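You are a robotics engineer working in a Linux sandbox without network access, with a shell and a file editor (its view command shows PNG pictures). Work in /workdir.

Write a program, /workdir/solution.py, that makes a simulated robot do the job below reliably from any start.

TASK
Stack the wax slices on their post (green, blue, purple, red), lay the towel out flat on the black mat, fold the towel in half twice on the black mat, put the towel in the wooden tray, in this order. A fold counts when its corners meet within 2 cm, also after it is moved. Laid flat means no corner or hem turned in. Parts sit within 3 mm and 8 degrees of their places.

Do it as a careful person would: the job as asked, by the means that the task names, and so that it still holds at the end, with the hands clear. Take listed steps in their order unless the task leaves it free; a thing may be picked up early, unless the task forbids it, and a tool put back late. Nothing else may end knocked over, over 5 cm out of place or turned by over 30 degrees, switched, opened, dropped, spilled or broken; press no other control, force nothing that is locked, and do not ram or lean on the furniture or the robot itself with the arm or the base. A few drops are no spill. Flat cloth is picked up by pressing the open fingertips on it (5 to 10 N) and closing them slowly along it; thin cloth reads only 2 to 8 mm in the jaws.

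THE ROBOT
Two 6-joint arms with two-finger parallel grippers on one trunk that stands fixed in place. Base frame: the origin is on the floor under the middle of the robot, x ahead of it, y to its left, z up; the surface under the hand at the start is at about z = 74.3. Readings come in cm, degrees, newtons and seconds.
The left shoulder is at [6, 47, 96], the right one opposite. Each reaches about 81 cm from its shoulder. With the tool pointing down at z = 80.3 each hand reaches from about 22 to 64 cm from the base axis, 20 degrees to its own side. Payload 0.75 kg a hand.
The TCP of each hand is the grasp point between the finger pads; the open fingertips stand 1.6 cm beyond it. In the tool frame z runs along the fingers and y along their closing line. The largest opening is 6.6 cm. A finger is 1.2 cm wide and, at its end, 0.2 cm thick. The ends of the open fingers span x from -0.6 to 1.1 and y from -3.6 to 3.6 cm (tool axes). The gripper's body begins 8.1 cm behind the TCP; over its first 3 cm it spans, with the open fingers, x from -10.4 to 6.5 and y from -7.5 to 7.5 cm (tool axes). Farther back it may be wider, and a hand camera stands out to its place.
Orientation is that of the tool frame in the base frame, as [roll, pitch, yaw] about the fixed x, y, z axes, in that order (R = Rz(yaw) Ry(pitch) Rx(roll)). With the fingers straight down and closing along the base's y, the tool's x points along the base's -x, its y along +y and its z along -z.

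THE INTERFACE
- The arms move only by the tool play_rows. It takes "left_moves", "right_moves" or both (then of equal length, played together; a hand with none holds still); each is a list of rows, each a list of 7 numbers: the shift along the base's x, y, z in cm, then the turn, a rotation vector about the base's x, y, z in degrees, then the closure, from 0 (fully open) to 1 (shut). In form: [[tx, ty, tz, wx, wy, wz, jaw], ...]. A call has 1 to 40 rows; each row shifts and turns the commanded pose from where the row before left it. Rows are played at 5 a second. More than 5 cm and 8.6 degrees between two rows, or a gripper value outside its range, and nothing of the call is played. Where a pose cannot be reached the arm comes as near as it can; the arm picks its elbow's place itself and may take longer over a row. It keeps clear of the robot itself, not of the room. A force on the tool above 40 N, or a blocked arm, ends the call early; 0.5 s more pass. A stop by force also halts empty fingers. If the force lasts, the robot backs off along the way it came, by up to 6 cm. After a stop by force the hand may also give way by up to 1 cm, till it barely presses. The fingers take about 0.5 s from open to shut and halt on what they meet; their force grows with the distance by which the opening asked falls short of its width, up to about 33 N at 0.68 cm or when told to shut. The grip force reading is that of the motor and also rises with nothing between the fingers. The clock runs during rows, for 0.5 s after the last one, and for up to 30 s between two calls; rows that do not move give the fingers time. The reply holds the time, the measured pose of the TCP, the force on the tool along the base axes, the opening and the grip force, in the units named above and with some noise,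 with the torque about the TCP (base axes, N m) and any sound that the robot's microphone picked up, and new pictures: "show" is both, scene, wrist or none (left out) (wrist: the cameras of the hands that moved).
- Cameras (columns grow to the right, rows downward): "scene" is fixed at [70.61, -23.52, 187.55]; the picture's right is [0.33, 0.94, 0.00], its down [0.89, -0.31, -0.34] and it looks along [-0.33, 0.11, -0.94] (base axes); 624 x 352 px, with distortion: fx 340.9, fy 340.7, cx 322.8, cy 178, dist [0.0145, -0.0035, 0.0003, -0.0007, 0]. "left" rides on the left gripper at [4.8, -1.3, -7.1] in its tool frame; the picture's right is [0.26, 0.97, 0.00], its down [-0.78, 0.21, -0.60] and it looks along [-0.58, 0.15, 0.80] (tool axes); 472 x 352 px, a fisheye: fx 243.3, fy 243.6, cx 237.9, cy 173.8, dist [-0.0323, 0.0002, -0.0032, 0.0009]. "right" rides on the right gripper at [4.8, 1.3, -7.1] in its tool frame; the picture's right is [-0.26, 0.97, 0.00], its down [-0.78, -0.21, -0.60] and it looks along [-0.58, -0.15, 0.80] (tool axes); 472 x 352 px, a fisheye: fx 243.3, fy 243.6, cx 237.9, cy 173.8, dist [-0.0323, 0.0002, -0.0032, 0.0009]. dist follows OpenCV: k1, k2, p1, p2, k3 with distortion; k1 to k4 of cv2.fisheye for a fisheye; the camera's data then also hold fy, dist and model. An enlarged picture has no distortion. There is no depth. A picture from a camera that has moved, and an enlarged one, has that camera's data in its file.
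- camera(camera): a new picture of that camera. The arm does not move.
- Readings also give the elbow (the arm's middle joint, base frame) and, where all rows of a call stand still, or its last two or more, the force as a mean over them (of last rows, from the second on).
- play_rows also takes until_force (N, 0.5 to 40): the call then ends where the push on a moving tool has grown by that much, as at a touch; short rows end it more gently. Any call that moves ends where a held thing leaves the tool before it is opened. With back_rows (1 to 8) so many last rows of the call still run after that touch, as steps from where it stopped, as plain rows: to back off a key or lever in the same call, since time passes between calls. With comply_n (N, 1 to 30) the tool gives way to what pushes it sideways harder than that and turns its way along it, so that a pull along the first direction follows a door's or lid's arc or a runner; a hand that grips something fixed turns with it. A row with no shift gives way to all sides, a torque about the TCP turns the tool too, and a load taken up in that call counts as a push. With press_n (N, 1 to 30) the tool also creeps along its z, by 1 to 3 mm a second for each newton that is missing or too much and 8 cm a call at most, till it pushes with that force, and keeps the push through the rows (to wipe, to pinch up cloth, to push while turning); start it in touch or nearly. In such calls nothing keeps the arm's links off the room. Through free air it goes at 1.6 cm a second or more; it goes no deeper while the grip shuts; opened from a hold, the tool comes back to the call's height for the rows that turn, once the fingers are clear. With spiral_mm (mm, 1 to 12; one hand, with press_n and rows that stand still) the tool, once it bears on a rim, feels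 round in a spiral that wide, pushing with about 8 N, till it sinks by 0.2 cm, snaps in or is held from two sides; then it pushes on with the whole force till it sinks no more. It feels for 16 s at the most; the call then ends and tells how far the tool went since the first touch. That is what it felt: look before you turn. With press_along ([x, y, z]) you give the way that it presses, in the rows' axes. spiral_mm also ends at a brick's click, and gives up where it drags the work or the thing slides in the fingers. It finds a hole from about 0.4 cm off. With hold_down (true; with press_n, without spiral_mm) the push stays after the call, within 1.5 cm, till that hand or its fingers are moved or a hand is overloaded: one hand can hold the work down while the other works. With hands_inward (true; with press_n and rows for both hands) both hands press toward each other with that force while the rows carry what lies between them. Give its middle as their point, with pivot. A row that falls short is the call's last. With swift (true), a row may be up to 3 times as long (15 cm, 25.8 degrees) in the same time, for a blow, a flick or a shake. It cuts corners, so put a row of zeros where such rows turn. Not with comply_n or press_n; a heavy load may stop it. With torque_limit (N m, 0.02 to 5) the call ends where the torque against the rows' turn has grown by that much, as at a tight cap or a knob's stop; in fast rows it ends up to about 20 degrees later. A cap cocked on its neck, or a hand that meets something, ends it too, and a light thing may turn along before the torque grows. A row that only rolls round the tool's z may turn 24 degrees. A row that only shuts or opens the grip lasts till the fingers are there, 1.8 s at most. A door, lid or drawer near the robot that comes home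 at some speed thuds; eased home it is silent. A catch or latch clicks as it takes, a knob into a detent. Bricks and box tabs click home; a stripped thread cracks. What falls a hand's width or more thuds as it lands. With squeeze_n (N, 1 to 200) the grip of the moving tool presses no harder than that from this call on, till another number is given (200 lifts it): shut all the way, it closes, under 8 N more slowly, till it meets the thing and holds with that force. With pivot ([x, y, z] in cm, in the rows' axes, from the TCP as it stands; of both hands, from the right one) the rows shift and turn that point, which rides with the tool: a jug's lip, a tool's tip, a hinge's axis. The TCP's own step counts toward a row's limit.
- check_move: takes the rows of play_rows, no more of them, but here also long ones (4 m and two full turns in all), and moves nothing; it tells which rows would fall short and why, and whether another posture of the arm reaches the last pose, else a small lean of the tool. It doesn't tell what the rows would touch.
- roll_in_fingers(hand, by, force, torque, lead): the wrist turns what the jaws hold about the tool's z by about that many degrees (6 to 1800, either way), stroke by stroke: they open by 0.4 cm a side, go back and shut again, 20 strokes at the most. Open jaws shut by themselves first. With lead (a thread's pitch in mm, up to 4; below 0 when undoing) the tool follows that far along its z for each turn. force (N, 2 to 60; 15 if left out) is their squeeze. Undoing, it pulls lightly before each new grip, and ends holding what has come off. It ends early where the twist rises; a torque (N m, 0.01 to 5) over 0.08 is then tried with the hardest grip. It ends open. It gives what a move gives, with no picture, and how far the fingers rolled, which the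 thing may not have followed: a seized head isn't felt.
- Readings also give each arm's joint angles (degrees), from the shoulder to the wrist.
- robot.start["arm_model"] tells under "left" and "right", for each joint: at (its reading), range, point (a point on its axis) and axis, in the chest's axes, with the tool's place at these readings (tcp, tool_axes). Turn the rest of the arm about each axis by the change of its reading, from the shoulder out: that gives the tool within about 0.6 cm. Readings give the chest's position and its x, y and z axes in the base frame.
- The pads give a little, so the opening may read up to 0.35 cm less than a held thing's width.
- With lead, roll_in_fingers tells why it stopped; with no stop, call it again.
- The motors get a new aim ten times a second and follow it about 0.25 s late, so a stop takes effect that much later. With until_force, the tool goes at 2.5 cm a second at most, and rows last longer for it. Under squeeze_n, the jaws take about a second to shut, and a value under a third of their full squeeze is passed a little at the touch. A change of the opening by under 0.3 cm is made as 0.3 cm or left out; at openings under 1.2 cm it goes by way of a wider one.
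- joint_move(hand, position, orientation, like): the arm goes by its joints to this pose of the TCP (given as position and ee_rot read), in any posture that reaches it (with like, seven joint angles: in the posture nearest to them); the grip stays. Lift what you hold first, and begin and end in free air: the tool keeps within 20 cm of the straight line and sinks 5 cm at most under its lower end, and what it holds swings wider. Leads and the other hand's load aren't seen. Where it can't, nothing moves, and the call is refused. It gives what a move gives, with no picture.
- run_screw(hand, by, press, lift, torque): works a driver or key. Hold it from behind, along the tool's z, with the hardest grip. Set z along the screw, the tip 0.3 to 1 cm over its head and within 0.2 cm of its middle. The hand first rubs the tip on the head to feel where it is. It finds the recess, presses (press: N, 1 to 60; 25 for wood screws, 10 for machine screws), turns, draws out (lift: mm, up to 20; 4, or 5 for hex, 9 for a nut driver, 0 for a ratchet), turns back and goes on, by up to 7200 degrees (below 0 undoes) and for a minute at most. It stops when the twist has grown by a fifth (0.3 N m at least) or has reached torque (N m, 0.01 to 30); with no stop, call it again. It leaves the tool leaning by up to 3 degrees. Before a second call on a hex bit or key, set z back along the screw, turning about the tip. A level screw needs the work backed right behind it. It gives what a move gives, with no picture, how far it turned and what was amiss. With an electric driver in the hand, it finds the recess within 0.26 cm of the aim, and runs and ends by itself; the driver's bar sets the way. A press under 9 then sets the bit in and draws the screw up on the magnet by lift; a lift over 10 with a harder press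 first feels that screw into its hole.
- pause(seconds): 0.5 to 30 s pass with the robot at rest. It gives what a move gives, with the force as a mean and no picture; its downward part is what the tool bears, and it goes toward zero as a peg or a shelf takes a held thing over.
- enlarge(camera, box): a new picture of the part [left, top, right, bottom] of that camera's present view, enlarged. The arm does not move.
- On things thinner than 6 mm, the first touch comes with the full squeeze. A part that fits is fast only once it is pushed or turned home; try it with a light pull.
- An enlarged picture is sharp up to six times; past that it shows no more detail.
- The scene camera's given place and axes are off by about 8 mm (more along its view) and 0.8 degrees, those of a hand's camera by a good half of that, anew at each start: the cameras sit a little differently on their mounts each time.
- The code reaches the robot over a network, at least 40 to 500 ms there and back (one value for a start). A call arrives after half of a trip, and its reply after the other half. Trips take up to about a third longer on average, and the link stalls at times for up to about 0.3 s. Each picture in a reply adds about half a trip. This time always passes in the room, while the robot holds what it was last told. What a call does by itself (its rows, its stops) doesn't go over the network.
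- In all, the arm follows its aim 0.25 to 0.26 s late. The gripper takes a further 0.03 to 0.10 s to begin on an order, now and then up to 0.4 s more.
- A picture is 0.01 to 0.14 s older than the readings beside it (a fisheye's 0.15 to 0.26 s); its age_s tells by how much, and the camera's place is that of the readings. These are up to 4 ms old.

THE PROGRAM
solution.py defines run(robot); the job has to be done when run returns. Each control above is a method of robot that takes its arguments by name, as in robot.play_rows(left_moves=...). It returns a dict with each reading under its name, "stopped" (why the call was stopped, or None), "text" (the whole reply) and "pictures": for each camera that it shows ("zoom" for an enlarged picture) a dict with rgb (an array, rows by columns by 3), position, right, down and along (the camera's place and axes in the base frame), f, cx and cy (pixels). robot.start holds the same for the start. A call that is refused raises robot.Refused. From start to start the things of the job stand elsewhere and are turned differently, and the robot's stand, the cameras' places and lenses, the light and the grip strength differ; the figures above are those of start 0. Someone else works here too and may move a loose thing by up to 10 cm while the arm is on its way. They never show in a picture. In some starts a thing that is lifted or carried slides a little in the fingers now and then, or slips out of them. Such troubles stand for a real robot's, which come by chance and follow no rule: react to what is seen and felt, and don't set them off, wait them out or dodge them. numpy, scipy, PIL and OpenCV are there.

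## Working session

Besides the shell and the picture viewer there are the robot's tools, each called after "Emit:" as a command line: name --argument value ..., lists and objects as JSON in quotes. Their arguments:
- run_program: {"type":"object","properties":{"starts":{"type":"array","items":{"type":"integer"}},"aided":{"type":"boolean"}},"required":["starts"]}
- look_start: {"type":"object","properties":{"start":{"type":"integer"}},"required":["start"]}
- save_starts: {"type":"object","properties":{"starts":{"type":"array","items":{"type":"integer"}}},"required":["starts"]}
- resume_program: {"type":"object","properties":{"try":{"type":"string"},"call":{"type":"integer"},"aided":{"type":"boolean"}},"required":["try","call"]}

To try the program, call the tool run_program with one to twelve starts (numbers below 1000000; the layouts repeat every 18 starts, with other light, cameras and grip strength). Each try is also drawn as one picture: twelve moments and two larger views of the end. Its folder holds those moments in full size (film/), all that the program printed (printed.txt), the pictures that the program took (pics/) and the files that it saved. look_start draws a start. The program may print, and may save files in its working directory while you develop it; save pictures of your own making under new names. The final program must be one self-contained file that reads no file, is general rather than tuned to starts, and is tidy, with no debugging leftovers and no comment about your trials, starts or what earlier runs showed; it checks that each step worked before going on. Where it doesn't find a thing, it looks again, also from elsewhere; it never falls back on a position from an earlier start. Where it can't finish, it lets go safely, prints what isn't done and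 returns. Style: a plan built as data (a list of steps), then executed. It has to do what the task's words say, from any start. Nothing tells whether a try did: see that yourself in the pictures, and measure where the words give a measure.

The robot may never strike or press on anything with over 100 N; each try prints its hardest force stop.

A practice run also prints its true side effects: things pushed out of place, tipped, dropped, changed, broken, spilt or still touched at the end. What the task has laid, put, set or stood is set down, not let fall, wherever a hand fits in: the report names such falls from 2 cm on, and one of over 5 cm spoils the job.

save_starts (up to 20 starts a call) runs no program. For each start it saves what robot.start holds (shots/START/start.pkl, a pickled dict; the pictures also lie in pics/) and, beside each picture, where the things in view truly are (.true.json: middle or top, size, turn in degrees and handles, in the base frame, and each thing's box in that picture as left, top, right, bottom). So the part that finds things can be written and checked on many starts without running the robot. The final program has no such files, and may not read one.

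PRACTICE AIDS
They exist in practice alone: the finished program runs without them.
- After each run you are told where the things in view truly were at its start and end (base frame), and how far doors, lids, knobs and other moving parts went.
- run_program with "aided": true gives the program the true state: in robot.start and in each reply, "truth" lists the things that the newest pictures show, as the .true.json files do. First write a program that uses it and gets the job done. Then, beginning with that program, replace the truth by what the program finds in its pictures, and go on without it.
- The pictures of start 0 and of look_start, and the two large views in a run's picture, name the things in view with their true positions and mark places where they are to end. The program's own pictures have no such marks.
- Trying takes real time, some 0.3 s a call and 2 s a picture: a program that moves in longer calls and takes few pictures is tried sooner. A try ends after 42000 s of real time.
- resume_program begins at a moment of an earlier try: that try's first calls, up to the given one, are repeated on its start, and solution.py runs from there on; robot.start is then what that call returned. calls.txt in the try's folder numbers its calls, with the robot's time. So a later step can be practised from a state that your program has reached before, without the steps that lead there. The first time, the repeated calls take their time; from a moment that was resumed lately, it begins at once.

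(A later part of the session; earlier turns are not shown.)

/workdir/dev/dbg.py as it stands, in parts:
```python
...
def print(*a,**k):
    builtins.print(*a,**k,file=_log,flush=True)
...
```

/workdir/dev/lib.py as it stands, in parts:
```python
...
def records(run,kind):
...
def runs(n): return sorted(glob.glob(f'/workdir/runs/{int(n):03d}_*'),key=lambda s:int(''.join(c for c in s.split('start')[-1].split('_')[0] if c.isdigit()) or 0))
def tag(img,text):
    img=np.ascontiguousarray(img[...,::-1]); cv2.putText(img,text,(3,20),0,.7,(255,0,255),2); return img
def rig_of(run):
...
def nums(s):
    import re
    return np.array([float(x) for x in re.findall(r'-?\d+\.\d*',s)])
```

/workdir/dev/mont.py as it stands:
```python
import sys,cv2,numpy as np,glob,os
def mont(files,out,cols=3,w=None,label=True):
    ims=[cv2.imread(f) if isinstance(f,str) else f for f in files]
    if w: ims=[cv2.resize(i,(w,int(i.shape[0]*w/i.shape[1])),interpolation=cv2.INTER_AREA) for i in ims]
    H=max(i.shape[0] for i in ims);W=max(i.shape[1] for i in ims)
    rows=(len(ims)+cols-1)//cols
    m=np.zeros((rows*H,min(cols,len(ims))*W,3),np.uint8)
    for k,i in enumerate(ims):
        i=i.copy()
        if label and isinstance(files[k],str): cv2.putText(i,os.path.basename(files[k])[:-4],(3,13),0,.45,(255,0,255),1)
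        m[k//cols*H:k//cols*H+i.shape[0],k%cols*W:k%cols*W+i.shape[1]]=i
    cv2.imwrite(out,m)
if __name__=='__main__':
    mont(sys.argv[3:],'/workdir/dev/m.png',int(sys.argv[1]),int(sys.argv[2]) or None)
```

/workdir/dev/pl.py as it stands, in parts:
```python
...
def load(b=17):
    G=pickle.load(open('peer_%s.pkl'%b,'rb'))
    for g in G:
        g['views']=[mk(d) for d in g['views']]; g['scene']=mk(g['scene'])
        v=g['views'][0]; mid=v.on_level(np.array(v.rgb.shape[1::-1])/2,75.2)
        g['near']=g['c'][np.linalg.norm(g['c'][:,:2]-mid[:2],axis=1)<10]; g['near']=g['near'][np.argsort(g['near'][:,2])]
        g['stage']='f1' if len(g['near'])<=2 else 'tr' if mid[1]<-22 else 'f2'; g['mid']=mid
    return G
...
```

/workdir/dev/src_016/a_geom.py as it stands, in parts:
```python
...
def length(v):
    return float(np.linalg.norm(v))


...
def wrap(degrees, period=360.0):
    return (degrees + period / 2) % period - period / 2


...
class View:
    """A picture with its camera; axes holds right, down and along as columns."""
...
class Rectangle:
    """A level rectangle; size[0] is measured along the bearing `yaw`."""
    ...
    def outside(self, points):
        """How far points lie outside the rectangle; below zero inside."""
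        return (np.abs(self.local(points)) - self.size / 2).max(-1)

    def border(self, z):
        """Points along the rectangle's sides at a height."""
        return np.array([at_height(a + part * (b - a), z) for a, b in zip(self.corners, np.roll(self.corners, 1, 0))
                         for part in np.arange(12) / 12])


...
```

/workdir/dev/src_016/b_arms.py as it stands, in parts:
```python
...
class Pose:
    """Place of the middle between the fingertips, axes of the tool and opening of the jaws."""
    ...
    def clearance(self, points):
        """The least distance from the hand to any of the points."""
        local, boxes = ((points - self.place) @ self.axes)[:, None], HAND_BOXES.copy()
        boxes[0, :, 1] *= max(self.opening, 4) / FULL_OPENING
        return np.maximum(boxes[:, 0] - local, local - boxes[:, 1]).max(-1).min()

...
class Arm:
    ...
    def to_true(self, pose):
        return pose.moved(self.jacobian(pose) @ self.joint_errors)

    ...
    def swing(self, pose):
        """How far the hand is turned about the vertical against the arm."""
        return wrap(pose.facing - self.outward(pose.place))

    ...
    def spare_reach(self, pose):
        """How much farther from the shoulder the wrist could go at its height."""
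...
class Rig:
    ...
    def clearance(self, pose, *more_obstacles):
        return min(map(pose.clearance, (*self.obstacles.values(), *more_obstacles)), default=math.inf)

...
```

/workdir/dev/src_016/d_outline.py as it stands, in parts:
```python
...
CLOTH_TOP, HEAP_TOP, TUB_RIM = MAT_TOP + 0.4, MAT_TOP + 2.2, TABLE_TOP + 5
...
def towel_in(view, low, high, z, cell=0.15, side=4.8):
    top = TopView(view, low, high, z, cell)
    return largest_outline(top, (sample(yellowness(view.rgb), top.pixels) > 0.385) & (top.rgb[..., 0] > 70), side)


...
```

```bash
cd /workdir && grep '#78 t=162.3' runs/017_start53/log.txt | head -1 | cut -c140-700; cd dev; cat > t_or.py <<'E'
from lib import *
import re
for r in runs(17):
    rig=rig_of(r); M=records(r,'move'); L=[]; step=''
    for l in open(r+'/log.txt'):
        if l.startswith('STEP'): step=l.split()[-1]
        if re.match(r'  #\d+ t=',l): L.append((step,l))
    last=-9
    for m,(step,l) in zip(M,L):
        if m['arm']+' hand out of reach' in l:
            n=int(l.split()[0][1:])
            if n-last>1:
                a=getattr(rig,m['arm']); p=a.to_true(Pose(**m['cmds'][-1])); print(r[-2:],n,step,m['arm'][0],np.array(m['q']),p.place,'spare %.1f'%a.spare_reach(Pose(**m['read'])),'swing %.0f'%a.swing(p),nums(l.split('err')[1])[:3])
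            last=n
print(rig.robot.start['arm_model']['left']['range'])
E
python3 -W ignore t_or.py
```

```text
 ["left hand out of reach, approached as far as the arm can: row 2 (row 2: the arm would meet the robot's body; short by 0.5 cm and 0.0 degrees)"]
42 78 once r [ 54.4  17.7   0.  137.5 -73.   18.5 -12.2] [ 31.38 -22.91  75.9 ] spare 32.2 swing 96 [ 0.1  -0.13  0.52]
42 94 once r [ 52.8 -12.6   0.  149.5  -3.9  33.7  14.2] [ 19.39 -26.1   83.4 ] spare 40.1 swing -33 [ 1.24 -2.92  0.14]
42 214 once r [ 55.7  18.4   0.  136.5 -71.3  19.9 -10.7] [ 31.32 -22.63  75.9 ] spare 31.7 swing 93 [0.07 0.04 0.42]
42 227 once r [ 53.2 -11.1   0.  147.7  -3.3  35.5  14.5] [ 20.46 -28.73  83.4 ] spare 39.2 swing -11 [0.18 0.14 0.17]
42 231 once r [ 53.5 -11.9   0.  148.8  -3.9  33.8  15.7] [ 19.34 -25.68  83.4 ] spare 39.8 swing -35 [ 1.25 -2.91  0.16]
43 126 once r [ 57.6  16.6   0.  138.1 -71.7  21.5  -5.6] [ 30.7  -23.79  75.9 ] spare 32.5 swing 88 [0.19 0.03 1.18]
43 140 once r [ 53.  -14.8   0.  150.4  -5.5  35.7   7.1] [ 19.25 -30.18  83.56] spare 40.8 swing -4 [0.52 0.15 0.37]
43 145 once r [ 53.4 -14.9   0.  150.5  -5.9  35.6   8.5] [ 17.81 -27.26  83.56] spare 40.9 swing -29 [ 1.88 -2.97  0.3 ]
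43 302 once r [ 49.5 -15.9   0.  152.   -5.4  35.3   6.3] [ 20.02 -31.51  83.56] spare 41.6 swing -3 [0.21 0.08 0.17]
43 307 once r [ 49.5 -16.    0.  152.1  -5.4  35.2   6.3] [ 18.74 -28.52  83.56] spare 41.7 swing -29 [ 1.44 -3.21  0.07]
43 385 flat l [ 41.4  45.5   0.   19.5  19.2  99.5 -26. ] [ 31.11   7.13 109.3 ] spare 0.2 swing -22 [13.66 -2.58 -4.21]
43 439 once r [ 57.2  15.3   0.  140.1 -73.2  21.   -4. ] [ 30.27 -24.66  75.9 ] spare 33.5 swing 88 [0.22 0.01 1.32]
45 288 once r [ 45.7 -17.5   0.  153.9  -0.8  34.1   3.5] [ 19.56 -29.06  83.62] spare 42.6 swing -27 [ 1.06 -2.82 -0.06]
45 382 flat l [ 43.6  55.3   0.   17.3   5.3  94.8 -84.4] [ 31.75   4.95 109.3 ] spare 0.1 swing -21 [ 17.44  -0.69 -12.95]
46 431 flat l [ 44.6  53.1   0.   17.8   6.8  93.5 -62.5] [ 31.75   4.24 109.3 ] spare 0.1 swing -21 [ 16.2   -2.05 -10.43]
47 183 flat r [ 27.4  55.2   0.   15.9  10.   95.9 -89.4] [ 41.79 -16.61 109.3 ] spare 0.1 swing 40 [ 17.14   1.08 -11.62]
47 329 flat r [ 27.6  51.2   0.   14.3  19.5  99.2 -56.7] [ 41.79 -15.65 109.3 ] spare 0.0 swing 39 [13.94  2.55 -6.01]
47 487 flat r [41.2 47.2  0.  13.7 -6.2 31.7  3.6] [ 55.64 -11.6   93.92] spare -0.0 swing -1 [ 7.13 12.37 31.98]
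47 512 flat r [ 27.8  54.    0.   17.3  11.2 100.8 -74.5] [ 41.79 -17.58 109.3 ] spare 0.1 swing 41 [ 14.82   1.67 -11.38]
48 215 flat l [ 42.3  46.8   0.   16.1  14.1 103.8 -32.3] [ 32.04   8.74 109.3 ] spare 0.1 swing -24 [13.22 -3.43 -3.88]
48 432 flat l [ 39.9  53.5   0.   14.8   7.  104.5 -71.9] [ 32.04   9.33 109.3 ] spare 0.0 swing -25 [ 17.39  -0.98 -10.36]
50 167 flat l [ 47.3  55.9   0.   14.7   4.7 101.1  26.5] [ 31.95   8.09 109.3 ] spare 0.0 swing -24 [ 13.22  -5.7  -12.56]
50 268 once r [ 63.1  -1.6   0.  137.1  -8.6  38.8  27.3] [ 19.9  -22.52  83.53] spare 33.7 swing -22 [0.53 0.01 0.1 ]
50 273 once r [ 63.1  -1.6   0.  137.2  -8.6  38.8  27.3] [ 19.   -19.42  83.53] spare 33.7 swing -45 [ 1.34 -3.19  0.05]
51 215 flat l [ 39.1  54.4   0.   14.5   4.1 106.6 -76.4] [ 31.99  11.36 109.3 ] spare 0.0 swing -26 [ 17.81  -1.78 -10.93]
51 409 once r [ 65.9  -1.5   0.  138.4 -14.   36.   45.9] [ 19.88 -19.97  83.54] spare 34.3 swing -39 [ 0.52 -1.94 -0.2 ]
52 278 once r [ 48.4 -19.2   0.  154.4  -4.2  34.8   8. ] [ 19.69 -32.8   83.44] spare 42.9 swing -6 [0.37 0.09 0.42]
52 283 once r [ 48.8 -19.3   0.  154.6  -4.4  34.2   9.9] [ 18.6  -29.74  83.44] spare 43.1 swing -32 [ 1.54 -3.06  0.35]
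52 382 flat l [ 43.   55.6   0.   14.3   7.8  96.6 -72. ] [ 31.57   3.06 109.3 ] spare 0.0 swing -20 [ 17.24  -0.13 -11.32]
52 415 once r [ 44.4 -21.1   0.  155.7  -1.9  35.6  -2.2] [ 19.66 -34.34  83.44] spare 43.8 swing 1 [0.35 0.36 0.42]
52 420 once r [ 44.5 -21.3   0.  155.9  -1.9  35.4  -1.4] [ 18.35 -31.36  83.44] spare 43.9 swing -25 [ 1.75 -2.89  0.37]
53 78 once l [ 66.6  31.1   0.  110.9 -56.6  18.8 -27.1] [32.3   6.16 75.9 ] spare 20.4 swing -82 [ 0.14 -0.16  0.86]
53 242 once l [ 68.2  30.1   0.  113.  -59.1  19.6 -22.2] [31.09  6.84 75.9 ] spare 21.2 swing -79 [ 0.06 -0.22  0.79]
53 376 flat l [ 44.4  56.2   0.   16.8   4.2  94.2 -77.8] [ 32.03   4.01 109.3 ] spare 0.1 swing -21 [ 17.08  -0.82 -13.17]
53 398 once l [ 65.3  30.1   0.  112.8 -58.6  17.2 -26.6] [32.58  7.22 75.9 ] spare 21.2 swing -83 [ 0.21 -0.29  0.93]
[[-175.0, 175.0], [-104.0, 70.0], [0.0, 0.0], [2.0, 178.0], [-175.0, 175.0], [-105.0, 126.0], [-175.0, 175.0]]
```

```bash
cd /workdir/dev && cat > t_tray.py <<'E'
from lib import *
for r in runs(sys.argv[1]):
    last=None; step={}
    for l in open(r+'/log.txt'):
        if l.startswith('STEP'): st=l.split()[-1]
        if ' view ' in l[:20]: step[int(l.split()[2])]=st,l.split()[0]
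    with open(r+'/rec.pkl','rb') as f:
        while True:
            try: v=pickle.load(f)
            except Exception: break
            if v['kind']!='view': continue
            T={k:np.r_[o['centre'][:2],o.get('turn',o.get('turn_deg',o.get('yaw',0)))] for k,o in v['truth'].items() if k!='rings' and any(w in k for w in('tray','tub','post','mat'))}
            for k in T:
                if last and k in last and length((T[k]-last[k])[:2])>0.25: print(r[-2:],v['n'],step[v['n']],v['by'][:2],k,T[k]-last[k])
            last=T
print(v.get('truth',{}).get('wooden tray'))
E
python3 -W ignore t_tray.py 17; grep -c "passed its limit" ../runs/017_*/log.txt | tr '\n' ' '
```

```text
../runs/017_start42/log.txt:0 ../runs/017_start43/log.txt:8 ../runs/017_start44/log.txt:3 ../runs/017_start45/log.txt:1 ../runs/017_start46/log.txt:5 ../runs/017_start47/log.txt:1 ../runs/017_start48/log.txt:1 ../runs/017_start49/log.txt:6 ../runs/017_start50/log.txt:2 ../runs/017_start51/log.txt:0 ../runs/017_start52/log.txt:3 ../runs/017_start53/log.txt:0 Traceback (most recent call last):
  File "/workdir/dev/t_tray.py", line 12, in <module>
    T={k:np.r_[o['centre'][:2],o.get('turn',o.get('turn_deg',o.get('yaw',0)))] for k,o in v['truth'].items() if k!='rings' and any(w in k for w in('tray','tub','post','mat'))}
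               ~^^^^^^^^^^
KeyError: 'centre'
```

```bash
cd /workdir/dev && sed -i "s/o\['centre'\]\[:2\]/(o.get('centre') or o.get('top') or o.get('top_centre') or [0,0])[:2]/" t_tray.py && python3 -W ignore t_tray.py 17 | cut -c1-200; grep "passed its limit" ../runs/017_start{43,46,49,44}/log.txt | cut -c13-175
```

```text
42 88 ('tray', '#278') ['look_for_tray', 'is_in_tray'] wooden tray [ 0.  -0.3  0. ]
43 21 ('flat', '#65') ['look_at_mat', 'lies_flat'] washing tub [0.2 1.9 4. ]
43 27 ('flat', '#97') ['look_at_mat', 'lies_flat'] washing tub [0.  0.6 1. ]
43 30 ('flat', '#113') ['look_at_mat', 'lies_flat'] washing tub [0.1 0.5 1. ]
43 56 ('tray', '#192') ['look_for_tray', 'is_in_tray'] wooden tray [ 0.2 -0.4  0. ]
43 102 ('tray', '#355') ['look_for_tray', 'is_in_tray'] wooden tray [ 0.  -0.3  0. ]
43 145 ('tray', '#501') ['look_for_tray', 'is_in_tray'] wooden tray [ 0.2 -0.4  0. ]
44 21 ('flat', '#65') ['look_at_mat', 'lies_flat'] washing tub [-0.1  0.7  1. ]
44 47 ('tray', '#137') ['look_for_tray', 'is_in_tray'] wooden tray [ 0.  -0.6  0. ]
44 96 ('tray', '#313') ['look_for_tray', 'is_in_tray'] wooden tray [ 0.1 -0.4  0. ]
45 49 ('tray', '#140') ['look_for_tray', 'is_in_tray'] wooden tray [ 0.  -0.3  0. ]
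45 101 ('tray', '#336') ['look_for_tray', 'is_in_tray'] wooden tray [-0.1 -0.3  0. ]
46 16 ('flat', '#34') ['look_at_mat', 'pick_tail'] washing tub [-0.4  0.1  0. ]
46 21 ('flat', '#65') ['look_at_mat', 'lies_flat'] washing tub [0.1 2.3 6. ]
46 47 ('tray', '#138') ['look_for_tray', 'is_in_tray'] wooden tray [ 0.1 -0.5 -1. ]
46 106 ('tray', '#348') ['look_for_tray', 'is_in_tray'] wooden tray [ 0.1 -0.4  0. ]
47 21 ('flat', '#65') ['look_at_mat', 'lies_flat'] washing tub [0.1 1.  0. ]
47 47 ('tray', '#137') ['look_for_tray', 'is_in_tray'] wooden tray [ 0.1 -0.3  0. ]
47 61 ('flat', '#192') ['look_at_mat', 'lies_flat'] washing tub [0.1 0.4 0. ]
47 103 ('flat', '#338') ['look_at_mat', 'lies_flat'] washing tub [0.1 0.5 0. ]
47 129 ('tray', '#410') ['look_for_tray', 'is_in_tray'] wooden tray [ 0.1 -0.3  0. ]
47 157 ('flat', '#521') ['look_at_mat', 'lies_flat'] washing tub [0.2 0.6 0. ]
48 22 ('flat', '#71') ['look_at_mat', 'lies_flat'] wooden tray [ 0.1 -0.5 -1. ]
48 51 ('tray', '#159') ['look_for_tray', 'is_in_tray'] wooden tray [ 0.  -0.3  0. ]
48 115 ('tray', '#386') ['look_for_tray', 'is_in_tray'] wooden tray [-0.1 -0.3  0. ]
49 105 ('tray', '#333') ['look_for_tray', 'is_in_tray'] wooden tray [-0.3 -0.5  0. ]
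49 120 ('flat', '#386') ['<genexpr>', 'pick'] wooden tray [ 1.   0.8 -1. ]
49 121 ('flat', '#392') ['<genexpr>', 'pick'] wooden tray [ 2.4  1.9 -7. ]
49 156 ('tray', '#514') ['look_for_tray', 'is_in_tray'] wooden tray [-0.3 -0.5  0. ]
51 51 ('tray', '#159') ['look_for_tray', 'is_in_tray'] wooden tray [ 0.1 -0.5  0. ]
51 97 ('tray', '#312') ['look_for_tray', 'is_in_tray'] wooden tray [ 0.1 -0.3  1. ]
51 140 ('tray', '#455') ['look_for_tray', 'is_in_tray'] wooden tray [ 0.1 -0.6  0. ]
52 18 ('flat', '#49') ['look_at_mat', 'lies_flat'] washing tub [ 1.8  2.3 -1. ]
52 21 ('flat', '#65') ['look_at_mat', 'lies_flat'] washing tub [ 0.5  1.2 -2. ]
52 46 ('flat', '#138') ['look_at_mat', 'lies_flat'] washing tub [ 0.5  1.5 -3. ]
53 21 ('flat', '#65') ['look_at_mat', 'lies_flat'] washing tub [0.  0.3 0. ]
53 57 ('tray', '#165') ['look_for_tray', 'is_in_tray'] wooden tray [ 0.1 -0.3  0. ]
53 100 ('tray', '#304') ['look_for_tray', 'is_in_tray'] wooden tray [ 0.1 -0.3  0. ]
53 120 ('flat', '#385') ['look_at_mat', 'lies_flat'] washing tub [0.5 2.5 1. ]
53 166 ('tray', '#511') ['look_for_tray', 'is_in_tray'] wooden tray [ 0.2 -0.5  0. ]
None
start43/log.txt:  #87 t=164.3 rt=1028 l n=7 at [30.56  6.57 74.9 ] f=-140 l=5 err [-0.4   0.06  0.72  0.16  0.26 -0.03] F [ 2.4 -4.3  2.5] op 0.23 gf 33.2 {'press_
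start43/log.txt:  #87 t=164.3 rt=1028 r n=7 at [ 31.78 -25.13  74.86] f=-227 l=3 err [-0.85 -0.77  0.68 -1.    1.26  0.05] F [-1.2  0.2  7.2] op 0.3 gf 32.8 {'pres
start43/log.txt:  #103 t=198.1 rt=1191 l n=7 at [30.85  4.23 74.96] f=-138 l=5 err [-0.57 -0.02  0.79 -0.03  0.02 -0.27] F [ 4.  -7.1  1.4] op 0.25 gf 32.9 {'press
start43/log.txt:  #103 t=198.1 rt=1191 r n=7 at [ 30.43 -28.06  74.88] f=-224 l=3 err [-0.97 -1.14  0.69 -1.1   1.48 -0.26] F [-0.2  0.   7.7] op 0.25 gf 33.1 {'pr
start43/log.txt:  #252 t=451.7 rt=2865 l n=7 at [31.9   5.94 74.87] f=-140 l=5 err [-0.2   0.12  0.69  0.11 -0.09 -0.08] F [ 3.6 -5.1  1.7] op 0.25 gf 32.9 {'press
start43/log.txt:  #252 t=451.7 rt=2865 r n=7 at [ 30.26 -26.34  74.87] f=-224 l=4 err [-0.87 -1.03  0.69 -0.92  1.2   0.24] F [-1.4 -0.4  8.7] op 0.25 gf 32.7 {'pr
start43/log.txt:  #416 t=736.2 rt=4524 l n=7 at [31.38  6.03 74.89] f=-140 l=5 err [-0.3   0.27  0.7   0.43 -0.02  0.01] F [ 3.  -4.2  2.5] op 0.21 gf 33.6 {'press
start43/log.txt:  #416 t=736.2 rt=4524 r n=7 at [ 30.14 -26.54  74.87] f=-224 l=4 err [-0.76 -0.85  0.69 -0.99  0.7   0.21] F [-0.6  1.1  7.4] op 0.25 gf 32.6 {'pr
start46/log.txt:  #156 t=267.6 rt=1443 r n=2 at [ 37.3  -43.87  75.91] f=-52 l=1 err [ 0.3  -0.11  1.71  0.03 -1.17 -0.16] F [-1.3 -0.2  6.2] op 3.78 gf 0.8  ['sto
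start46/log.txt:  #168 t=290.7 rt=1638 r n=2 at [ 38.91 -43.49  75.9 ] f=-60 l=1 err [ 0.45 -0.02  1.7   0.14 -1.34  0.08] F [-0.8  0.3  7.2] op 3.78 gf 0.8  ['sto
start46/log.txt:  #178 t=312.0 rt=1849 r n=3 at [ 40.24 -44.13  75.97] f=-66 l=1 err [ 0.1   0.11  1.77 -0.03 -0.64 -0.16] F [-1.2 -0.2  6.5] op 3.84 gf 0.9  ['sto
start46/log.txt:  #366 t=685.7 rt=4423 r n=3 at [ 35.78 -44.98  75.92] f=-43 l=1 err [ 0.41 -0.12  1.72 -0.03 -1.3   0.05] F [-0.5  0.3  5.9] op 3.78 gf 0.0  ['sto
start46/log.txt:  #376 t=705.8 rt=4592 r n=3 at [ 36.84 -44.33  75.92] f=-47 l=1 err [ 0.16 -0.06  1.73 -0.   -1.   -0.07] F [-0.5  0.6  5.8] op 3.81 gf 0.8  ['sto
start49/log.txt:  #171 t=289.2 rt=1572 r n=2 at [ 33.87 -44.31  75.76] f=35 l=1 err [ 0.28 -0.14  1.56 -0.01 -0.94 -0.39] F [-3.1 -0.1  8.3] op 3.78 gf 0.0  ['stop
start49/log.txt:  #225 t=401.0 rt=2526 r n=7 at [ 31.77 -19.23  74.82] f=-229 l=8 err [-1.03 -1.04  0.75 -1.52  0.89 -0.4 ] F [-0.2  0.   5.3] op 0.24 gf 32.9 {'pr
start49/log.txt:  #351 t=588.7 rt=3534 r n=2 at [ 33.95 -44.78  75.88] f=38 l=2 err [ 0.44  0.03  1.67  0.22 -1.51 -0.28] F [-1.3 -0.7  6.5] op 3.74 gf 0.1  ['stop
start49/log.txt:  #382 t=656.5 rt=3975 l n=3 at [33.79  0.23 74.84] f=-120 l=5 err [0.05 0.05 0.49 0.16 0.05 0.14] F [ 0.8 -2.  -2.3] op 4.02 gf 0.5  ['stopped in 
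start49/log.txt:  #382 t=656.5 rt=3975 r n=3 at [ 39.72 -24.15  76.93] f=-224 l=7 err [ 1.01  0.5   2.56  1.43 -2.09 -0.42] F [4.6 4.1 1.2] op 3.97 gf 0.1  ['stopp
start49/log.txt:  #388 t=664.3 rt=4024 r n=3 at [ 39.45 -23.17  77.29] f=-244 l=13 err [ 0.83  0.87  2.72  1.83 -2.21  0.01] F [4.5 3.7 0. ] op 5.18 gf 0.0  ['stop
start44/log.txt:  #155 t=254.2 rt=1448 r n=2 at [ 38.43 -45.84  75.97] f=63 l=1 err [ 0.31 -0.23  1.78 -0.4  -0.99 -0.61] F [-1.3  0.3  6.9] op 3.8 gf 0.1  ['stopp
start44/log.txt:  #310 t=546.3 rt=3548 r n=5 at [ 41.7 -45.9  76.5] f=2 l=30 err [-0.21  0.01 -1.24  0.42  1.05 -0.18] F [-1.7  1.1  2.2] op 3.6 gf 0.0  ['stopped 
start44/log.txt:  #331 t=573.5 rt=3664 r n=3 at [ 38.58 -46.34  75.87] f=64 l=2 err [ 0.6  -0.21  1.67 -0.31 -1.6  -0.29] F [-1.6 -0.6  6.9] op 3.76 gf 0.0  ['stop
```

```bash
cd /workdir/dev && grep -h "^  #87 t" ../runs/017_start43/log.txt | tail -1 | cut -c140-900; grep -h "^  #8[456] t" ../runs/017_start43/log.txt | cut -c1-330; cat > t_tub.py <<'E'
from lib import *
import re
for r in runs(sys.argv[1]):
    rig=rig_of(r); L=[]; step=''
    for l in open(r+'/log.txt'):
        if l.startswith('STEP'): step=l.split()[-1]
        if re.match(r'  #\d+ t=',l): L.append((step,l))
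    tub=None; i=0; first=True; lastn=-9
    with open(r+'/rec.pkl','rb') as f:
        while True:
            try: v=pickle.load(f)
            except Exception: break
            if v['kind']=='view':
                o=v['truth'].get('washing tub')
                if first: print(r[-2:],o,'mat',rig.mat.middle); first=False
                k=[k for k in o if 'turn' in k or 'yaw' in k]
                tub=Rectangle(o['centre'],o['size'][:2],o[k[0]] if k else 0)
            else:
                step,l=L[i]; i+=1
                if tub is None or v['arm']!='left': continue
                P=[rig.left.to_true(Pose(**c)) for c in v['cmds']]; c=[p.clearance(tub.border(79)) for p in P]; j=int(np.argmin(c)); p=P[j]; n=int(l.split()[0][1:])
                if c[j]<0.3 and tub.outside(p.place)>0: print('   ',n,step,'clear %.1f'%c[j],p.place,'f %.0f'%p.facing,p.axes[:,2],'op %.1f'%p.opening)
E
python3 -W ignore t_tub.py 17 | cut -c1-200 | head -70
```

```text
8 {'press_n': 8, 'press_along': [0, 0, -1], 'squeeze_n': 30} ['stopped in row 7 (right hand): the force on the tool passed its limit at 40 N (the readings are from after the stop); the commanded pose is now the measured one']
  #85 t=161.3 rt=1009 l n=5 at [29.4   8.55 76.32] f=-140 l=4 err [-0.41  0.68 -0.34  0.94  0.47 -0.12] F [-2.3  4.2  2.4] op 4.0 gf 0.0  
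  #85 t=161.3 rt=1009 r n=5 at [ 30.92 -26.24  76.48] f=-228 l=5 err [-0.43 -0.61 -0.17 -0.19  0.37 -0.21] F [-3.6 -4.2  2.2] op 3.98 gf 0.1  
  #86 t=162.3 rt=1013 l n=2 at [29.71  8.   74.79] f=-140 l=5 err [-0.1   0.13  0.43  0.39  0.09 -0.25] F [-7.9 12.9 14.1] op 4.05 gf 1.6  
  #86 t=162.3 rt=1013 r n=2 at [ 31.15 -25.93  74.72] f=-228 l=5 err [-0.18 -0.32  0.37 -0.37  0.32 -0.27] F [-7.5 -8.6 22.9] op 3.98 gf 0.5  
42 {'name': 'washing tub', 'centre': [55.0, 32.9, 76.5], 'size': [21.0, 21.0, 5.0], 'yaw': -88.0, 'tilt': 0, 'foot_top_z': [74.0, 79.0]} mat [48.63 -4.96]
    54 flat clear 0.1 [55.11 16.23 74.35] f -183 [-0.01 -0.09 -1.  ] op 4.0
    55 flat clear 0.1 [55.11 16.23 74.35] f -183 [-0.   -0.09 -1.  ] op 4.0
    344 flat clear 0.3 [55.83 10.8  75.4 ] f -45 [-0.05 -0.44 -0.9 ] op 0.0
43 {'name': 'washing tub', 'centre': [56.4, 27.8, 76.5], 'size': [21.0, 21.0, 5.0], 'yaw': -99.0, 'tilt': 0, 'foot_top_z': [74.0, 79.0]} mat [48.11 -9.42]
    60 flat clear 0.1 [55.31  6.82 76.29] f -45 [-0.02 -0.59 -0.81] op 0.0
    61 flat clear -0.5 [55.31  6.82 75.39] f -45 [-0.02 -0.59 -0.81] op 0.0
    62 flat clear 0.1 [55.31  6.82 76.32] f -45 [-0.02 -0.59 -0.81] op 1.8
    76 flat clear -0.4 [55.31  7.69 76.29] f -45 [-0.02 -0.59 -0.81] op 0.0
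    77 flat clear -1.1 [55.31  7.69 75.39] f -45 [-0.02 -0.59 -0.81] op 0.0
    78 flat clear -0.4 [55.31  7.69 76.32] f -45 [-0.02 -0.59 -0.81] op 1.8
    92 flat clear -0.4 [55.31  7.7  76.29] f -45 [-0.02 -0.59 -0.81] op 0.0
    93 flat clear -1.1 [55.31  7.7  75.39] f -45 [-0.02 -0.59 -0.81] op 0.0
    94 flat clear -0.4 [55.31  7.7  76.32] f -45 [-0.02 -0.59 -0.81] op 1.8
    108 flat clear -0.6 [55.31  7.9  76.29] f -45 [-0.02 -0.59 -0.81] op 0.0
    109 flat clear -1.3 [55.31  7.9  75.39] f -45 [-0.02 -0.59 -0.81] op 0.0
    110 flat clear -0.6 [55.31  7.9  76.32] f -45 [-0.02 -0.59 -0.81] op 1.8
    111 flat clear 0.3 [55.32  7.9  77.44] f -45 [-0.02 -0.59 -0.81] op 6.6
    241 flat clear -0.4 [55.31  7.83 76.29] f -45 [-0.02 -0.59 -0.81] op 0.0
    242 flat clear -0.8 [55.31  7.83 75.39] f -45 [-0.02 -0.59 -0.81] op 0.0
    243 flat clear -0.4 [55.31  7.83 76.32] f -45 [-0.02 -0.59 -0.81] op 1.8
    244 flat clear 0.1 [55.32  7.83 77.44] f -45 [-0.02 -0.59 -0.81] op 6.6
    257 flat clear -0.4 [55.31  7.9  76.29] f -45 [-0.02 -0.59 -0.81] op 0.0
    258 flat clear -0.9 [55.31  7.9  75.39] f -45 [-0.02 -0.59 -0.81] op 0.0
    259 flat clear -0.4 [55.31  7.9  76.32] f -45 [-0.02 -0.59 -0.81] op 1.8
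    260 flat clear 0.1 [55.32  7.91 77.44] f -45 [-0.02 -0.59 -0.81] op 6.6
    273 flat clear -0.4 [55.31  7.83 76.29] f -45 [-0.02 -0.59 -0.81] op 0.0
    274 flat clear -0.8 [55.31  7.83 75.39] f -45 [-0.02 -0.59 -0.81] op 0.0
    275 flat clear -0.4 [55.31  7.83 76.32] f -45 [-0.02 -0.59 -0.81] op 1.8
    276 flat clear 0.1 [55.32  7.83 77.44] f -45 [-0.02 -0.59 -0.81] op 6.6
    405 flat clear -0.4 [55.31  7.97 76.29] f -45 [-0.02 -0.59 -0.81] op 0.0
    406 flat clear -0.8 [55.31  7.97 75.39] f -45 [-0.02 -0.59 -0.81] op 0.0
    407 flat clear -0.4 [55.31  7.97 76.32] f -45 [-0.02 -0.59 -0.81] op 1.8
    408 flat clear 0.1 [55.32  7.98 77.44] f -45 [-0.02 -0.59 -0.81] op 6.6
44 {'name': 'washing tub', 'centre': [54.4, 36.4, 76.5], 'size': [21.0, 21.0, 5.0], 'yaw': -83.0, 'tilt': 0, 'foot_top_z': [74.0, 79.0]} mat [48.71 -0.16]
    45 flat clear -0.0 [55.91 16.14 75.4 ] f -45 [-0.12 -0.51 -0.85] op 0.0
    61 flat clear -0.0 [55.91 16.14 75.4 ] f -45 [-0.12 -0.51 -0.85] op 0.0
    176 flat clear -0.1 [55.91 14.69 76.3 ] f -45 [-0.12 -0.51 -0.85] op 0.0
    177 flat clear -0.5 [55.91 14.69 75.4 ] f -45 [-0.12 -0.51 -0.85] op 0.0
    178 flat clear -0.1 [55.91 14.69 76.32] f -45 [-0.12 -0.51 -0.85] op 1.8
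    205 flat clear -0.2 [55.91 16.14 75.4 ] f -45 [-0.12 -0.51 -0.85] op 0.0
    220 flat clear 0.2 [55.91 15.34 76.3 ] f -45 [-0.12 -0.51 -0.85] op 0.0
    221 flat clear -0.5 [55.91 15.34 75.4 ] f -45 [-0.12 -0.51 -0.85] op 0.0
    222 flat clear 0.3 [55.91 15.34 76.32] f -45 [-0.12 -0.51 -0.85] op 1.8
    237 flat clear -0.3 [55.91 15.77 75.4 ] f -45 [-0.12 -0.51 -0.85] op 0.0
    347 flat clear -0.2 [55.91 16.14 75.4 ] f -45 [-0.12 -0.51 -0.85] op 0.0
    373 flat clear -0.2 [55.91 16.14 75.4 ] f -45 [-0.12 -0.51 -0.85] op 0.0
    390 flat clear 0.0 [55.91 13.79 75.4 ] f -45 [-0.12 -0.51 -0.85] op 0.0
    460 flat clear -0.2 [55.91 16.14 75.4 ] f -45 [-0.12 -0.51 -0.85] op 0.0
    475 flat clear 0.1 [55.91 14.97 76.3 ] f -45 [-0.12 -0.51 -0.85] op 0.0
    476 flat clear -0.7 [55.91 14.97 75.4 ] f -45 [-0.12 -0.51 -0.85] op 0.0
    477 flat clear 0.1 [55.91 14.97 76.32] f -45 [-0.12 -0.51 -0.85] op 1.8
45 {'name': 'washing tub', 'centre': [55.5, 30.0, 76.5], 'size': [21.0, 21.0, 5.0], 'yaw': -98.0, 'tilt': 0, 'foot_top_z': [74.0, 79.0]} mat [48.75 -9.74]
    44 flat clear -0.0 [55.95  8.5  76.3 ] f -45 [-0.02 -0.59 -0.81] op 0.0
    45 flat clear -0.6 [55.95  8.5  75.4 ] f -45 [-0.02 -0.59 -0.81] op 0.0
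    46 flat clear 0.0 [55.95  8.5  76.32] f -45 [-0.02 -0.59 -0.81] op 1.8
    60 flat clear -0.6 [55.95  7.36 76.3 ] f -45 [-0.02 -0.59 -0.81] op 0.0
    61 flat clear -1.3 [55.95  7.36 75.4 ] f -45 [-0.02 -0.59 -0.81] op 0.0
    62 flat clear -0.5 [55.95  7.36 76.32] f -45 [-0.02 -0.59 -0.81] op 1.8
    74 once clear 0.1 [57.94  7.41 74.35] f -40 [ 0.26 -0.32 -0.91] op 4.0
    75 once clear 0.1 [57.94  7.41 74.35] f -40 [ 0.26 -0.32 -0.91] op 4.0
    174 flat clear 0.2 [55.95  6.06 76.3 ] f -45 [ 0.06 -0.52 -0.85] op 0.0
    175 flat clear -0.1 [55.95  6.06 75.4 ] f -45 [ 0.06 -0.52 -0.85] op 0.0
    176 flat clear 0.2 [55.95  6.06 76.22] f -45 [ 0.06 -0.52 -0.85] op 1.8
    190 flat clear 0.1 [55.95  7.2  76.3 ] f -45 [ 0.06 -0.52 -0.85] op 0.0
    191 flat clear -0.7 [55.95  7.2  75.4 ] f -45 [ 0.06 -0.52 -0.85] op 0.0
    192 flat clear 0.0 [55.95  7.2  76.22] f -45 [ 0.06 -0.52 -0.85] op 1.8
    224 flat clear -0.0 [55.95  8.5  76.3 ] f -45 [-0.02 -0.59 -0.81] op 0.0
    225 flat clear -0.6 [55.95  8.5  75.4 ] f -45 [-0.02 -0.59 -0.81] op 0.0
    226 flat clear 0.0 [55.95  8.5  76.32] f -45 [-0.02 -0.59 -0.81] op 1.8
```

```bash
cd /workdir/runs/017_start52 && ls . film | head -40
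```

```text
.:
calls.txt
film
film.png
log.txt
pics
printed.txt
rec.pkl
solution.py
state.pkl

film:
00_0s.png
01_33s.png
02_69s.png
03_114s.png
04_164s.png
05_227s.png
06_333s.png
07_453s.png
08_570s.png
09_640s.png
10_750s.png
11_877s.png
```

```bash
cd /workdir/dev && cat > t_x.py <<'E'
from lib import *
V=records('/workdir/runs/017_start49','view')
mont([tag(v['view'].rgb,f"{v['n']} {v['arm']}") for v in V if 116<=v['n']<=121],'m.png',3,460)
for v in V:
    if v['n'] in(117,120,121): print(v['truth']['wooden tray'])
import json
for d in sorted(glob.glob('/workdir/shots/*'),key=lambda s:int(s.split('/')[-1]))[:18]:
    s=pickle.load(open(d+'/start.pkl','rb')); T=json.load(open(glob.glob(d+'/pics/*scene*.true.json')[0])); T=T if isinstance(T,list) else [v for v in T.values() if isinstance(v,list)][0]
    o=[t for t in T if t['name']=='washing tub'][0]; m=[t for t in T if 'mat' in t['name']][0]; h=towel_in(View(s['pictures']['scene']),(10,-70),(100,90),HEAP_TOP,0.4)
    print(d[-2:],o['centre'],o['yaw'],(m.get('centre') or m.get('top'))[:2], h and (h.box.middle-o['centre'][:2],h.box.size,round(wrap(h.box.yaw-o['yaw'],90)),round(h.area)))
E
python3 -W ignore t_x.py; grep -e '^  #38[0-9] t' ../runs/017_start49/log.txt | grep ' r n=' | cut -c1-150
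```

```text
{'name': 'wooden tray', 'centre': [41.8, -41.2, 75.2], 'size': [21.5, 25.5, 2.4], 'yaw': -115.0, 'tilt': 0, 'foot_top_z': [74.0, 76.4]}
{'name': 'wooden tray', 'centre': [42.8, -40.4, 75.2], 'size': [21.5, 25.5, 2.4], 'yaw': -116.0, 'tilt': 0, 'foot_top_z': [74.0, 76.4]}
{'name': 'wooden tray', 'centre': [45.2, -38.5, 75.2], 'size': [21.5, 25.5, 2.4], 'yaw': -123.0, 'tilt': 0, 'foot_top_z': [74.0, 76.4]}
/0 [58.2, 34.2, 76.5] -101.0 [48.5, -5.0] (array([-0.76,  1.14]), array([18.74, 18.47]), 0, 308)
  #381 t=655.2 rt=3969 r n=5 at [ 38.67 -24.9   76.85] f=-223 l=5 err [-0.06 -0.27  0.2   0.12  0.15  0.13] F [ 0.2 -1.5 10.8] op 4.03 gf 1.4  
  #382 t=656.5 rt=3975 r n=3 at [ 39.72 -24.15  76.93] f=-224 l=7 err [ 1.01  0.5   2.56  1.43 -2.09 -0.42] F [4.6 4.1 1.2] op 3.97 gf 0.1  ['stopped 
  #383 t=658.5 rt=3988 r n=7 at [ 40.57 -23.48  75.02] f=-224 l=7 err [-0.42 -0.61 -1.64 -0.54  0.76  0.03] F [-4.8 -4.6  3. ] op 0.0 gf 26.0 {'press_
  #384 t=659.7 rt=3996 r n=3 at [ 40.27 -23.57  78.62] f=-224 l=6 err [-0.72 -0.71 -2.54 -0.86  1.68 -0.05] F [-1.3 -0.5 -4.8] op 0.0 gf 25.9 {'squeez
  #385 t=661.5 rt=4007 r n=6 at [ 38.14 -24.1   84.32] f=-243 l=12 err [ 0.84  0.63  1.41 -0.29 -2.   -0.18] F [1.8 0.6 2.6] op 5.22 gf 0.2  
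  #387 t=663.0 rt=4016 r n=4 at [ 38.4  -23.92  77.12] f=-243 l=10 err [-0.22  0.1   0.27 -0.01 -0.09  0.08] F [-5.3 -2.9 13.7] op 5.25 gf 1.1  
  #388 t=664.3 rt=4024 r n=3 at [ 39.45 -23.17  77.29] f=-244 l=13 err [ 0.83  0.87  2.72  1.83 -2.21  0.01] F [4.5 3.7 0. ] op 5.18 gf 0.0  ['stopped
  #389 t=666.3 rt=4041 r n=7 at [ 41.18 -22.07  76.67] f=-243 l=13 err [-0.33  0.08 -0.04  0.18 -0.37  0.29] F [-10.6  -6.1  16.8] op 0.0 gf 25.4 {'prTraceback (most recent call last):
  File "/workdir/dev/t_x.py", line 9, in <module>
    o=[t for t in T if t['name']=='washing tub'][0]; m=[t for t in T if 'mat' in t['name']][0]; h=towel_in(View(s['pictures']['scene']),(10,-70),(100,90),HEAP_TOP,0.4)
      ~~~~~~~~~~~~~~~~~~~~~~~~~~~~~~~~~~~~~~~~~~^^^
IndexError: list index out of range
```

View /workdir/dev/m.png

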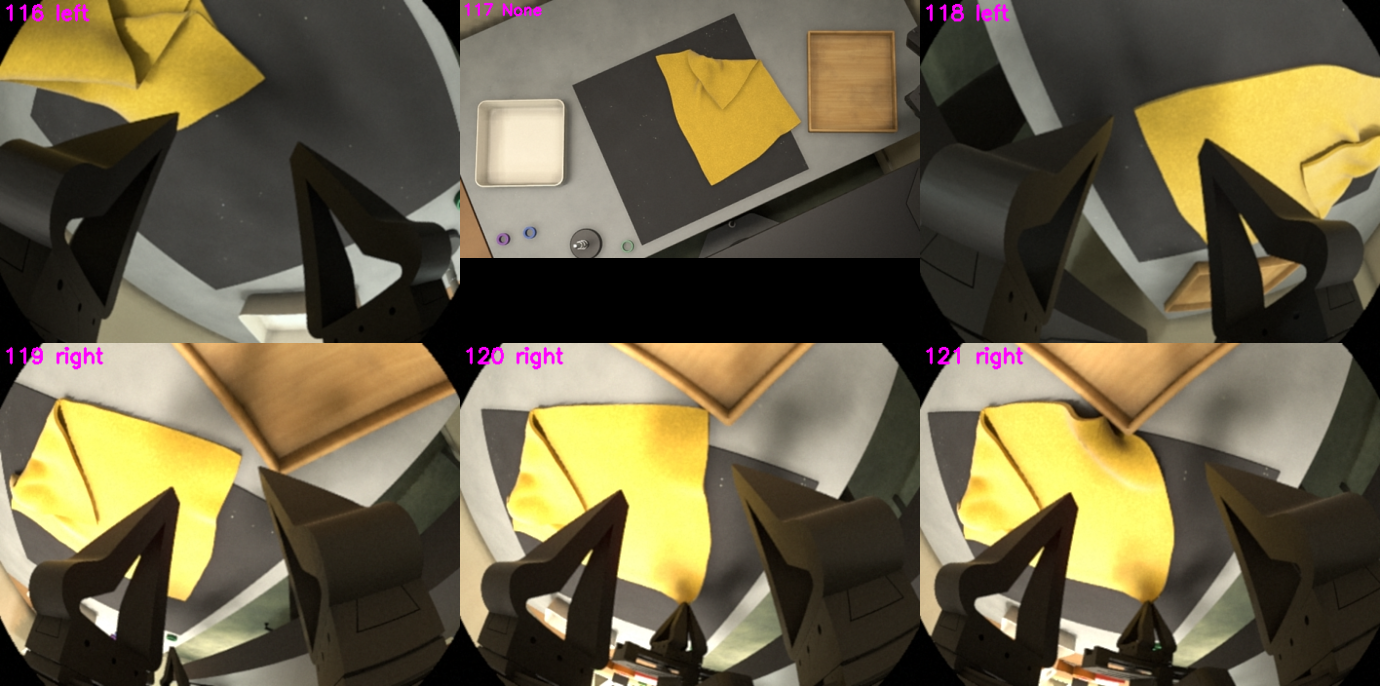

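```bash
cd /workdir/dev && cat > t_x.py <<'E'
from lib import *
import json
for d in sorted(glob.glob('/workdir/shots/*'),key=lambda s:int(s.split('/')[-1]))[:18]:
    s=pickle.load(open(d+'/start.pkl','rb')); T=[]
    for f in glob.glob(d+'/pics/*.true.json'):
        t=json.load(open(f)); T+=t if isinstance(t,list) else [v for v in t.values() if isinstance(v,list)][0]
    o=[t for t in T if 'tub' in t['name']]
    if not o: print(d,{t['name'] for t in T}); continue
    o=o[0]; m=[t for t in T if 'mat' in t['name']][0]; h=towel_in(View(s['pictures']['scene']),(10,-70),(100,90),HEAP_TOP,0.4)
    print(d[-2:],o['centre'],o['yaw'],(m.get('centre') or m.get('top'))[:2], h and (h.box.middle-o['centre'][:2],h.box.size,round(wrap(h.box.yaw-o['yaw'],90)),round(h.area)))
for r in runs(17)+runs(16):
    with open(r+'/rec.pkl','rb') as f:
        while True:
            v=pickle.load(f)
            if v['kind']=='view' and 'look_for_heap' in v['by']: break
    w=View.__new__(View); w.__dict__=v['view']; w.rgb=np.ascontiguousarray(cv2.imdecode(w.rgb,1)[...,::-1]); o=v['truth']['washing tub']; h=towel_in(w,(10,-70),(100,90),HEAP_TOP,0.4)
    print(r[-2:],h.box.middle-o['centre'][:2],h.box.size,round(wrap(h.box.yaw-o['yaw'],90)),round(h.area),v['truth']['towel']['top_z'])
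E
python3 -W ignore t_x.py | cut -c1-150 | tail -24; grep -n "tub_rim\|obstacles" ../src/*.py | cut -c1-170
```

```text
42 [0.04 0.31] [18.76 18.39] -2 309 79.6
43 [0.   0.48] [18.62 18.55] -1 313 79.6
44 [ 0.52 -0.06] [19.26 18.71] -2 328 79.6
45 [0.32 0.48] [19.14 18.86] -1 314 79.6
46 [0.57 0.42] [18.96 18.85] -1 321 79.6
47 [-0.42  0.63] [19.04 18.77] -1 313 79.6
48 [0.73 0.22] [19.18 18.79] -4 310 79.6
49 [0.95 0.59] [19.09 18.75] -1 319 79.6
50 [0.64 0.34] [19.3 18.7] -4 315 79.6
51 [ 1.13 -0.21] [18.98 18.6 ] -2 306 79.6
52 [ 0.34 -0.1 ] [18.73 18.4 ] -2 317 79.6
53 [-0.02  0.06] [18.96 18.31] -1 298 79.6
30 [0.52 0.78] [18.79 18.55] -1 308 79.6
31 [1.19 0.88] [19.17 18.81] 0 307 79.6
32 [0.92 0.11] [19.24 18.88] -2 316 79.6
33 [1.25 0.46] [19.   18.92] -1 309 79.6
34 [ 0.9  -0.43] [19.2  18.74] -2 319 79.6
35 [ 0.69 -0.31] [19.16 18.88] -4 312 79.6
36 [0.1  0.84] [19.09 18.66] -2 316 79.6
37 [ 0.57 -0.15] [19.12 18.65] -1 317 79.6
38 [ 0.8  -0.44] [18.9  18.61] -1 319 79.6
39 [0.67 0.31] [18.74 18.68] -1 321 79.6
40 [0.73 0.53] [18.94 18.87] -2 327 79.6
41 [0.55 0.96] [19.04 18.85] -2 323 79.6
../src/b_arms.py:233:        self.mat = self.post = self.tub_rim = self.tray = self.towel = None
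../src/b_arms.py:234:        self.obstacles = {}
../src/b_arms.py:255:    def clearance(self, pose, *more_obstacles):
../src/b_arms.py:256:        return min(map(pose.clearance, (*self.obstacles.values(), *more_obstacles)), default=math.inf)
../src/b_arms.py:258:    def easiest(self, arm, poses, *more_obstacles):
../src/b_arms.py:262:            room = min(self.clearance(pose.backed(distance), *more_obstacles) for distance in (0, 5))
../src/e_slices.py:123:    rig.obstacles["post"] = np.vstack([circle_round(rig.post + FOOT_RIM * UP, FOOT_RADIUS),
../src/e_slices.py:150:                             for swing in sorted(range(-135, 136, 15), key=abs)), rig.tub_rim, *neighbours)
../src/f_towel.py:444:    rig.tray, rig.obstacles["tray"] = tray, tray.border(TRAY_RIM)
../src/g_plan.py:10:    rig.tub_rim = Rectangle(heap.middle, heap.size + 1.5, heap.yaw).border(TUB_RIM)
```

```bash
cd /workdir/dev && cat > t_x.py <<'E'
from lib import *
import re,collections
D=collections.defaultdict(list)
for r in runs(17)+runs(16):
    last={}
    for l in open(r+'/log.txt'):
        if l.startswith('STEP'): st=l.split()[-1]
        m=re.match(r'  #\d+ t=\S+ rt=\S+ (.) n=',l)
        if m:
            if "'squeeze_n': 30" in l and 'press_n' in l and "'press_n': 7" not in l: D[st].append(nums(last[m[1]].split('err')[1])[2]-0.5)
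            last[m[1]]=l
for k,v in D.items(): print(k,len(v),np.percentile(v,[0,10,50,90]),np.sort(v)[-8:])
E
python3 -W ignore t_x.py; cp -r ../src src_017; cat mock.py | head -60
```

```text
flat 381 [-0.44 -0.19 -0.05  0.31] [0.49 0.49 0.69 0.7  0.7  0.73 2.06 2.22]
once 128 [-0.24 -0.05  0.12  0.29] [0.33 0.33 0.34 0.34 0.34 0.38 0.39 0.51]
again 68 [-0.42 -0.28 -0.04  0.03] [0.02 0.04 0.04 0.05 0.05 0.06 0.08 0.08]
tray 50 [-0.06 -0.01  0.08  0.18] [0.15 0.17 0.18 0.18 0.18 0.25 0.25 0.25]
# kinematic dry run of solution.py: checks code paths, row limits and reach
import sys,os,pickle,json,numpy as np,cv2
os.makedirs('/tmp/mock',exist_ok=True); os.chdir('/tmp/mock'); sys.path.insert(0,'/workdir')
import solution as S
from scipy.spatial.transform import Rotation as R
class Robot:
    class Refused(Exception): pass
    def __init__(s,n):
        s.start=pickle.load(open(f'/workdir/shots/{n}/start.pkl','rb')); s.T=json.load(open(f'/workdir/shots/{n}/pics/000_scene.true.json'))['things']
        s.start['truth']=s.T; s.r=dict(s.start); s.mat=S.Rectangle([o for o in s.T if o['name']=='black mat'][0]['top'],(44,45),0); s.state=0; s.n=n; s.told=set()
        s.arms={a:S.Arm(a,s.start) for a in ('left','right')}
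    def towel(s):
        n=s.mat.middle[0]-22;y=np.clip(-10,s.mat.middle[1]-2.2,s.mat.middle[1]+2.2); Q=lambda x,dy,a,b:S.Rectangle((n+x,y+dy),(a,b),0).corners
        return [S.Rectangle(s.mat.middle+[10,38],(19,19),5).corners,[[n+10,y-12],[n+16,y-10],[n+22,y+15],[n+9,y-5]],[[n+28,y-20],[n+28,y+20],[n+7,y+5]],Q(16,0,28,35.5),Q(9,0,14,35.5),Q(9,-8,14,35.5),Q(9,0,14,18)][min(s.state,6)]
    def play_rows(s,**k):
        s.r['stopped']=None
        for i in range(40):
            for a,row in [(a,k[a+'_moves'][i]) for a in ('left','right') if len(k.get(a+'_moves',[]))>i]:
                assert np.linalg.norm(row[:3])<=5*(3 if k.get('swift') else 1) and np.linalg.norm(row[3:6])<=8.6*(3 if k.get('swift') else 1),row
                if k.get('until_force')==6 and np.linalg.norm(np.subtract(s.r['left_position'],s.r['right_position']))>33: s.r['stopped']='touch'; break
                s.r[a+'_position']=np.add(s.r[a+'_position'],row[:3]); s.r[a+'_ee_rot']=(R.from_rotvec(row[3:6],degrees=True)*R.from_euler('xyz',s.r[a+'_ee_rot'],degrees=True)).as_euler('xyz',degrees=True)
                o=max(6.6*(1-row[6]),.4)
                if o==.4<s.r[a+'_opening'] and (a=='right' or s.state==0): s.state+=1
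                if o>.4==s.r[a+'_opening'] and s.state==5: s.state+=1
                s.r[a+'_opening']=o; A=s.arms[a]; A.update(s.r); p=A.reading
                if (A.spare_reach(p)<0 or abs(S.wrap(p.facing-A.outward(p.place)))>168) and (s.state,a) not in s.told: s.told.add((s.state,a)); print('REACH',s.n,s.state,a,p.place,round(p.facing),round(A.spare_reach(p),1))
        s.r['time_s']=round(s.r['time_s']+.8+.2*len(k.get('left_moves') or k['right_moves']),1)
        return dict(s.r)
    def camera(s,camera,box=None):
        p=dict(s.start['pictures'][camera])
        if camera!='scene':
            A=s.arms[camera]; v=A.camera_at(S.View(p),A.reading); p.update(position=v.position,right=v.axes[:,0],down=v.axes[:,1],along=v.axes[:,2])
        if box:
            h,w=p['rgb'].shape[:2]; z=min(w/(box[2]-box[0]),h/(box[3]-box[1])); p.update(f=p['f']*z,fy=p['f']*z,cx=w/2+z*(p['cx']-(box[0]+box[2])/2),cy=h/2+z*(p['cy']-(box[1]+box[3])/2))
        v=S.View(p); im=np.full_like(p['rgb'],150); t=[o for o in s.T if 'tray' in o['name']][0]
        for P,c,z in ((s.mat.corners,(50,50,50),74.3),(S.Rectangle(t['top'],(25,21),t['yaw']+90).corners,(180,140,88),76.4),(s.towel(),(200,160,55),74.7)):
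            cv2.fillPoly(im,[np.int32(v.project([S.at_height(q,z) for q in P])*16)],c,cv2.LINE_AA,4)
        c=np.array([S.at_height(q,74.6) for q in s.towel()]); c=c[[0,0,3,3]] if s.state>3 else c
        p['rgb']=im; return dict(pictures={'zoom' if box else camera:p},truth=[dict(name="towel",own_corners=c.round(1).tolist())])
    enlarge=camera
for n in map(int,sys.argv[1:]):
    r=Robot(n)
    def cal(rig): rig.mat=r.mat; rig.follow({a:[S.rest_pose(a)] for a in rig.arms}); return True
    S.calibrate=cal; S.run(r); print(n,'done',r.state,r.r['time_s'])
```

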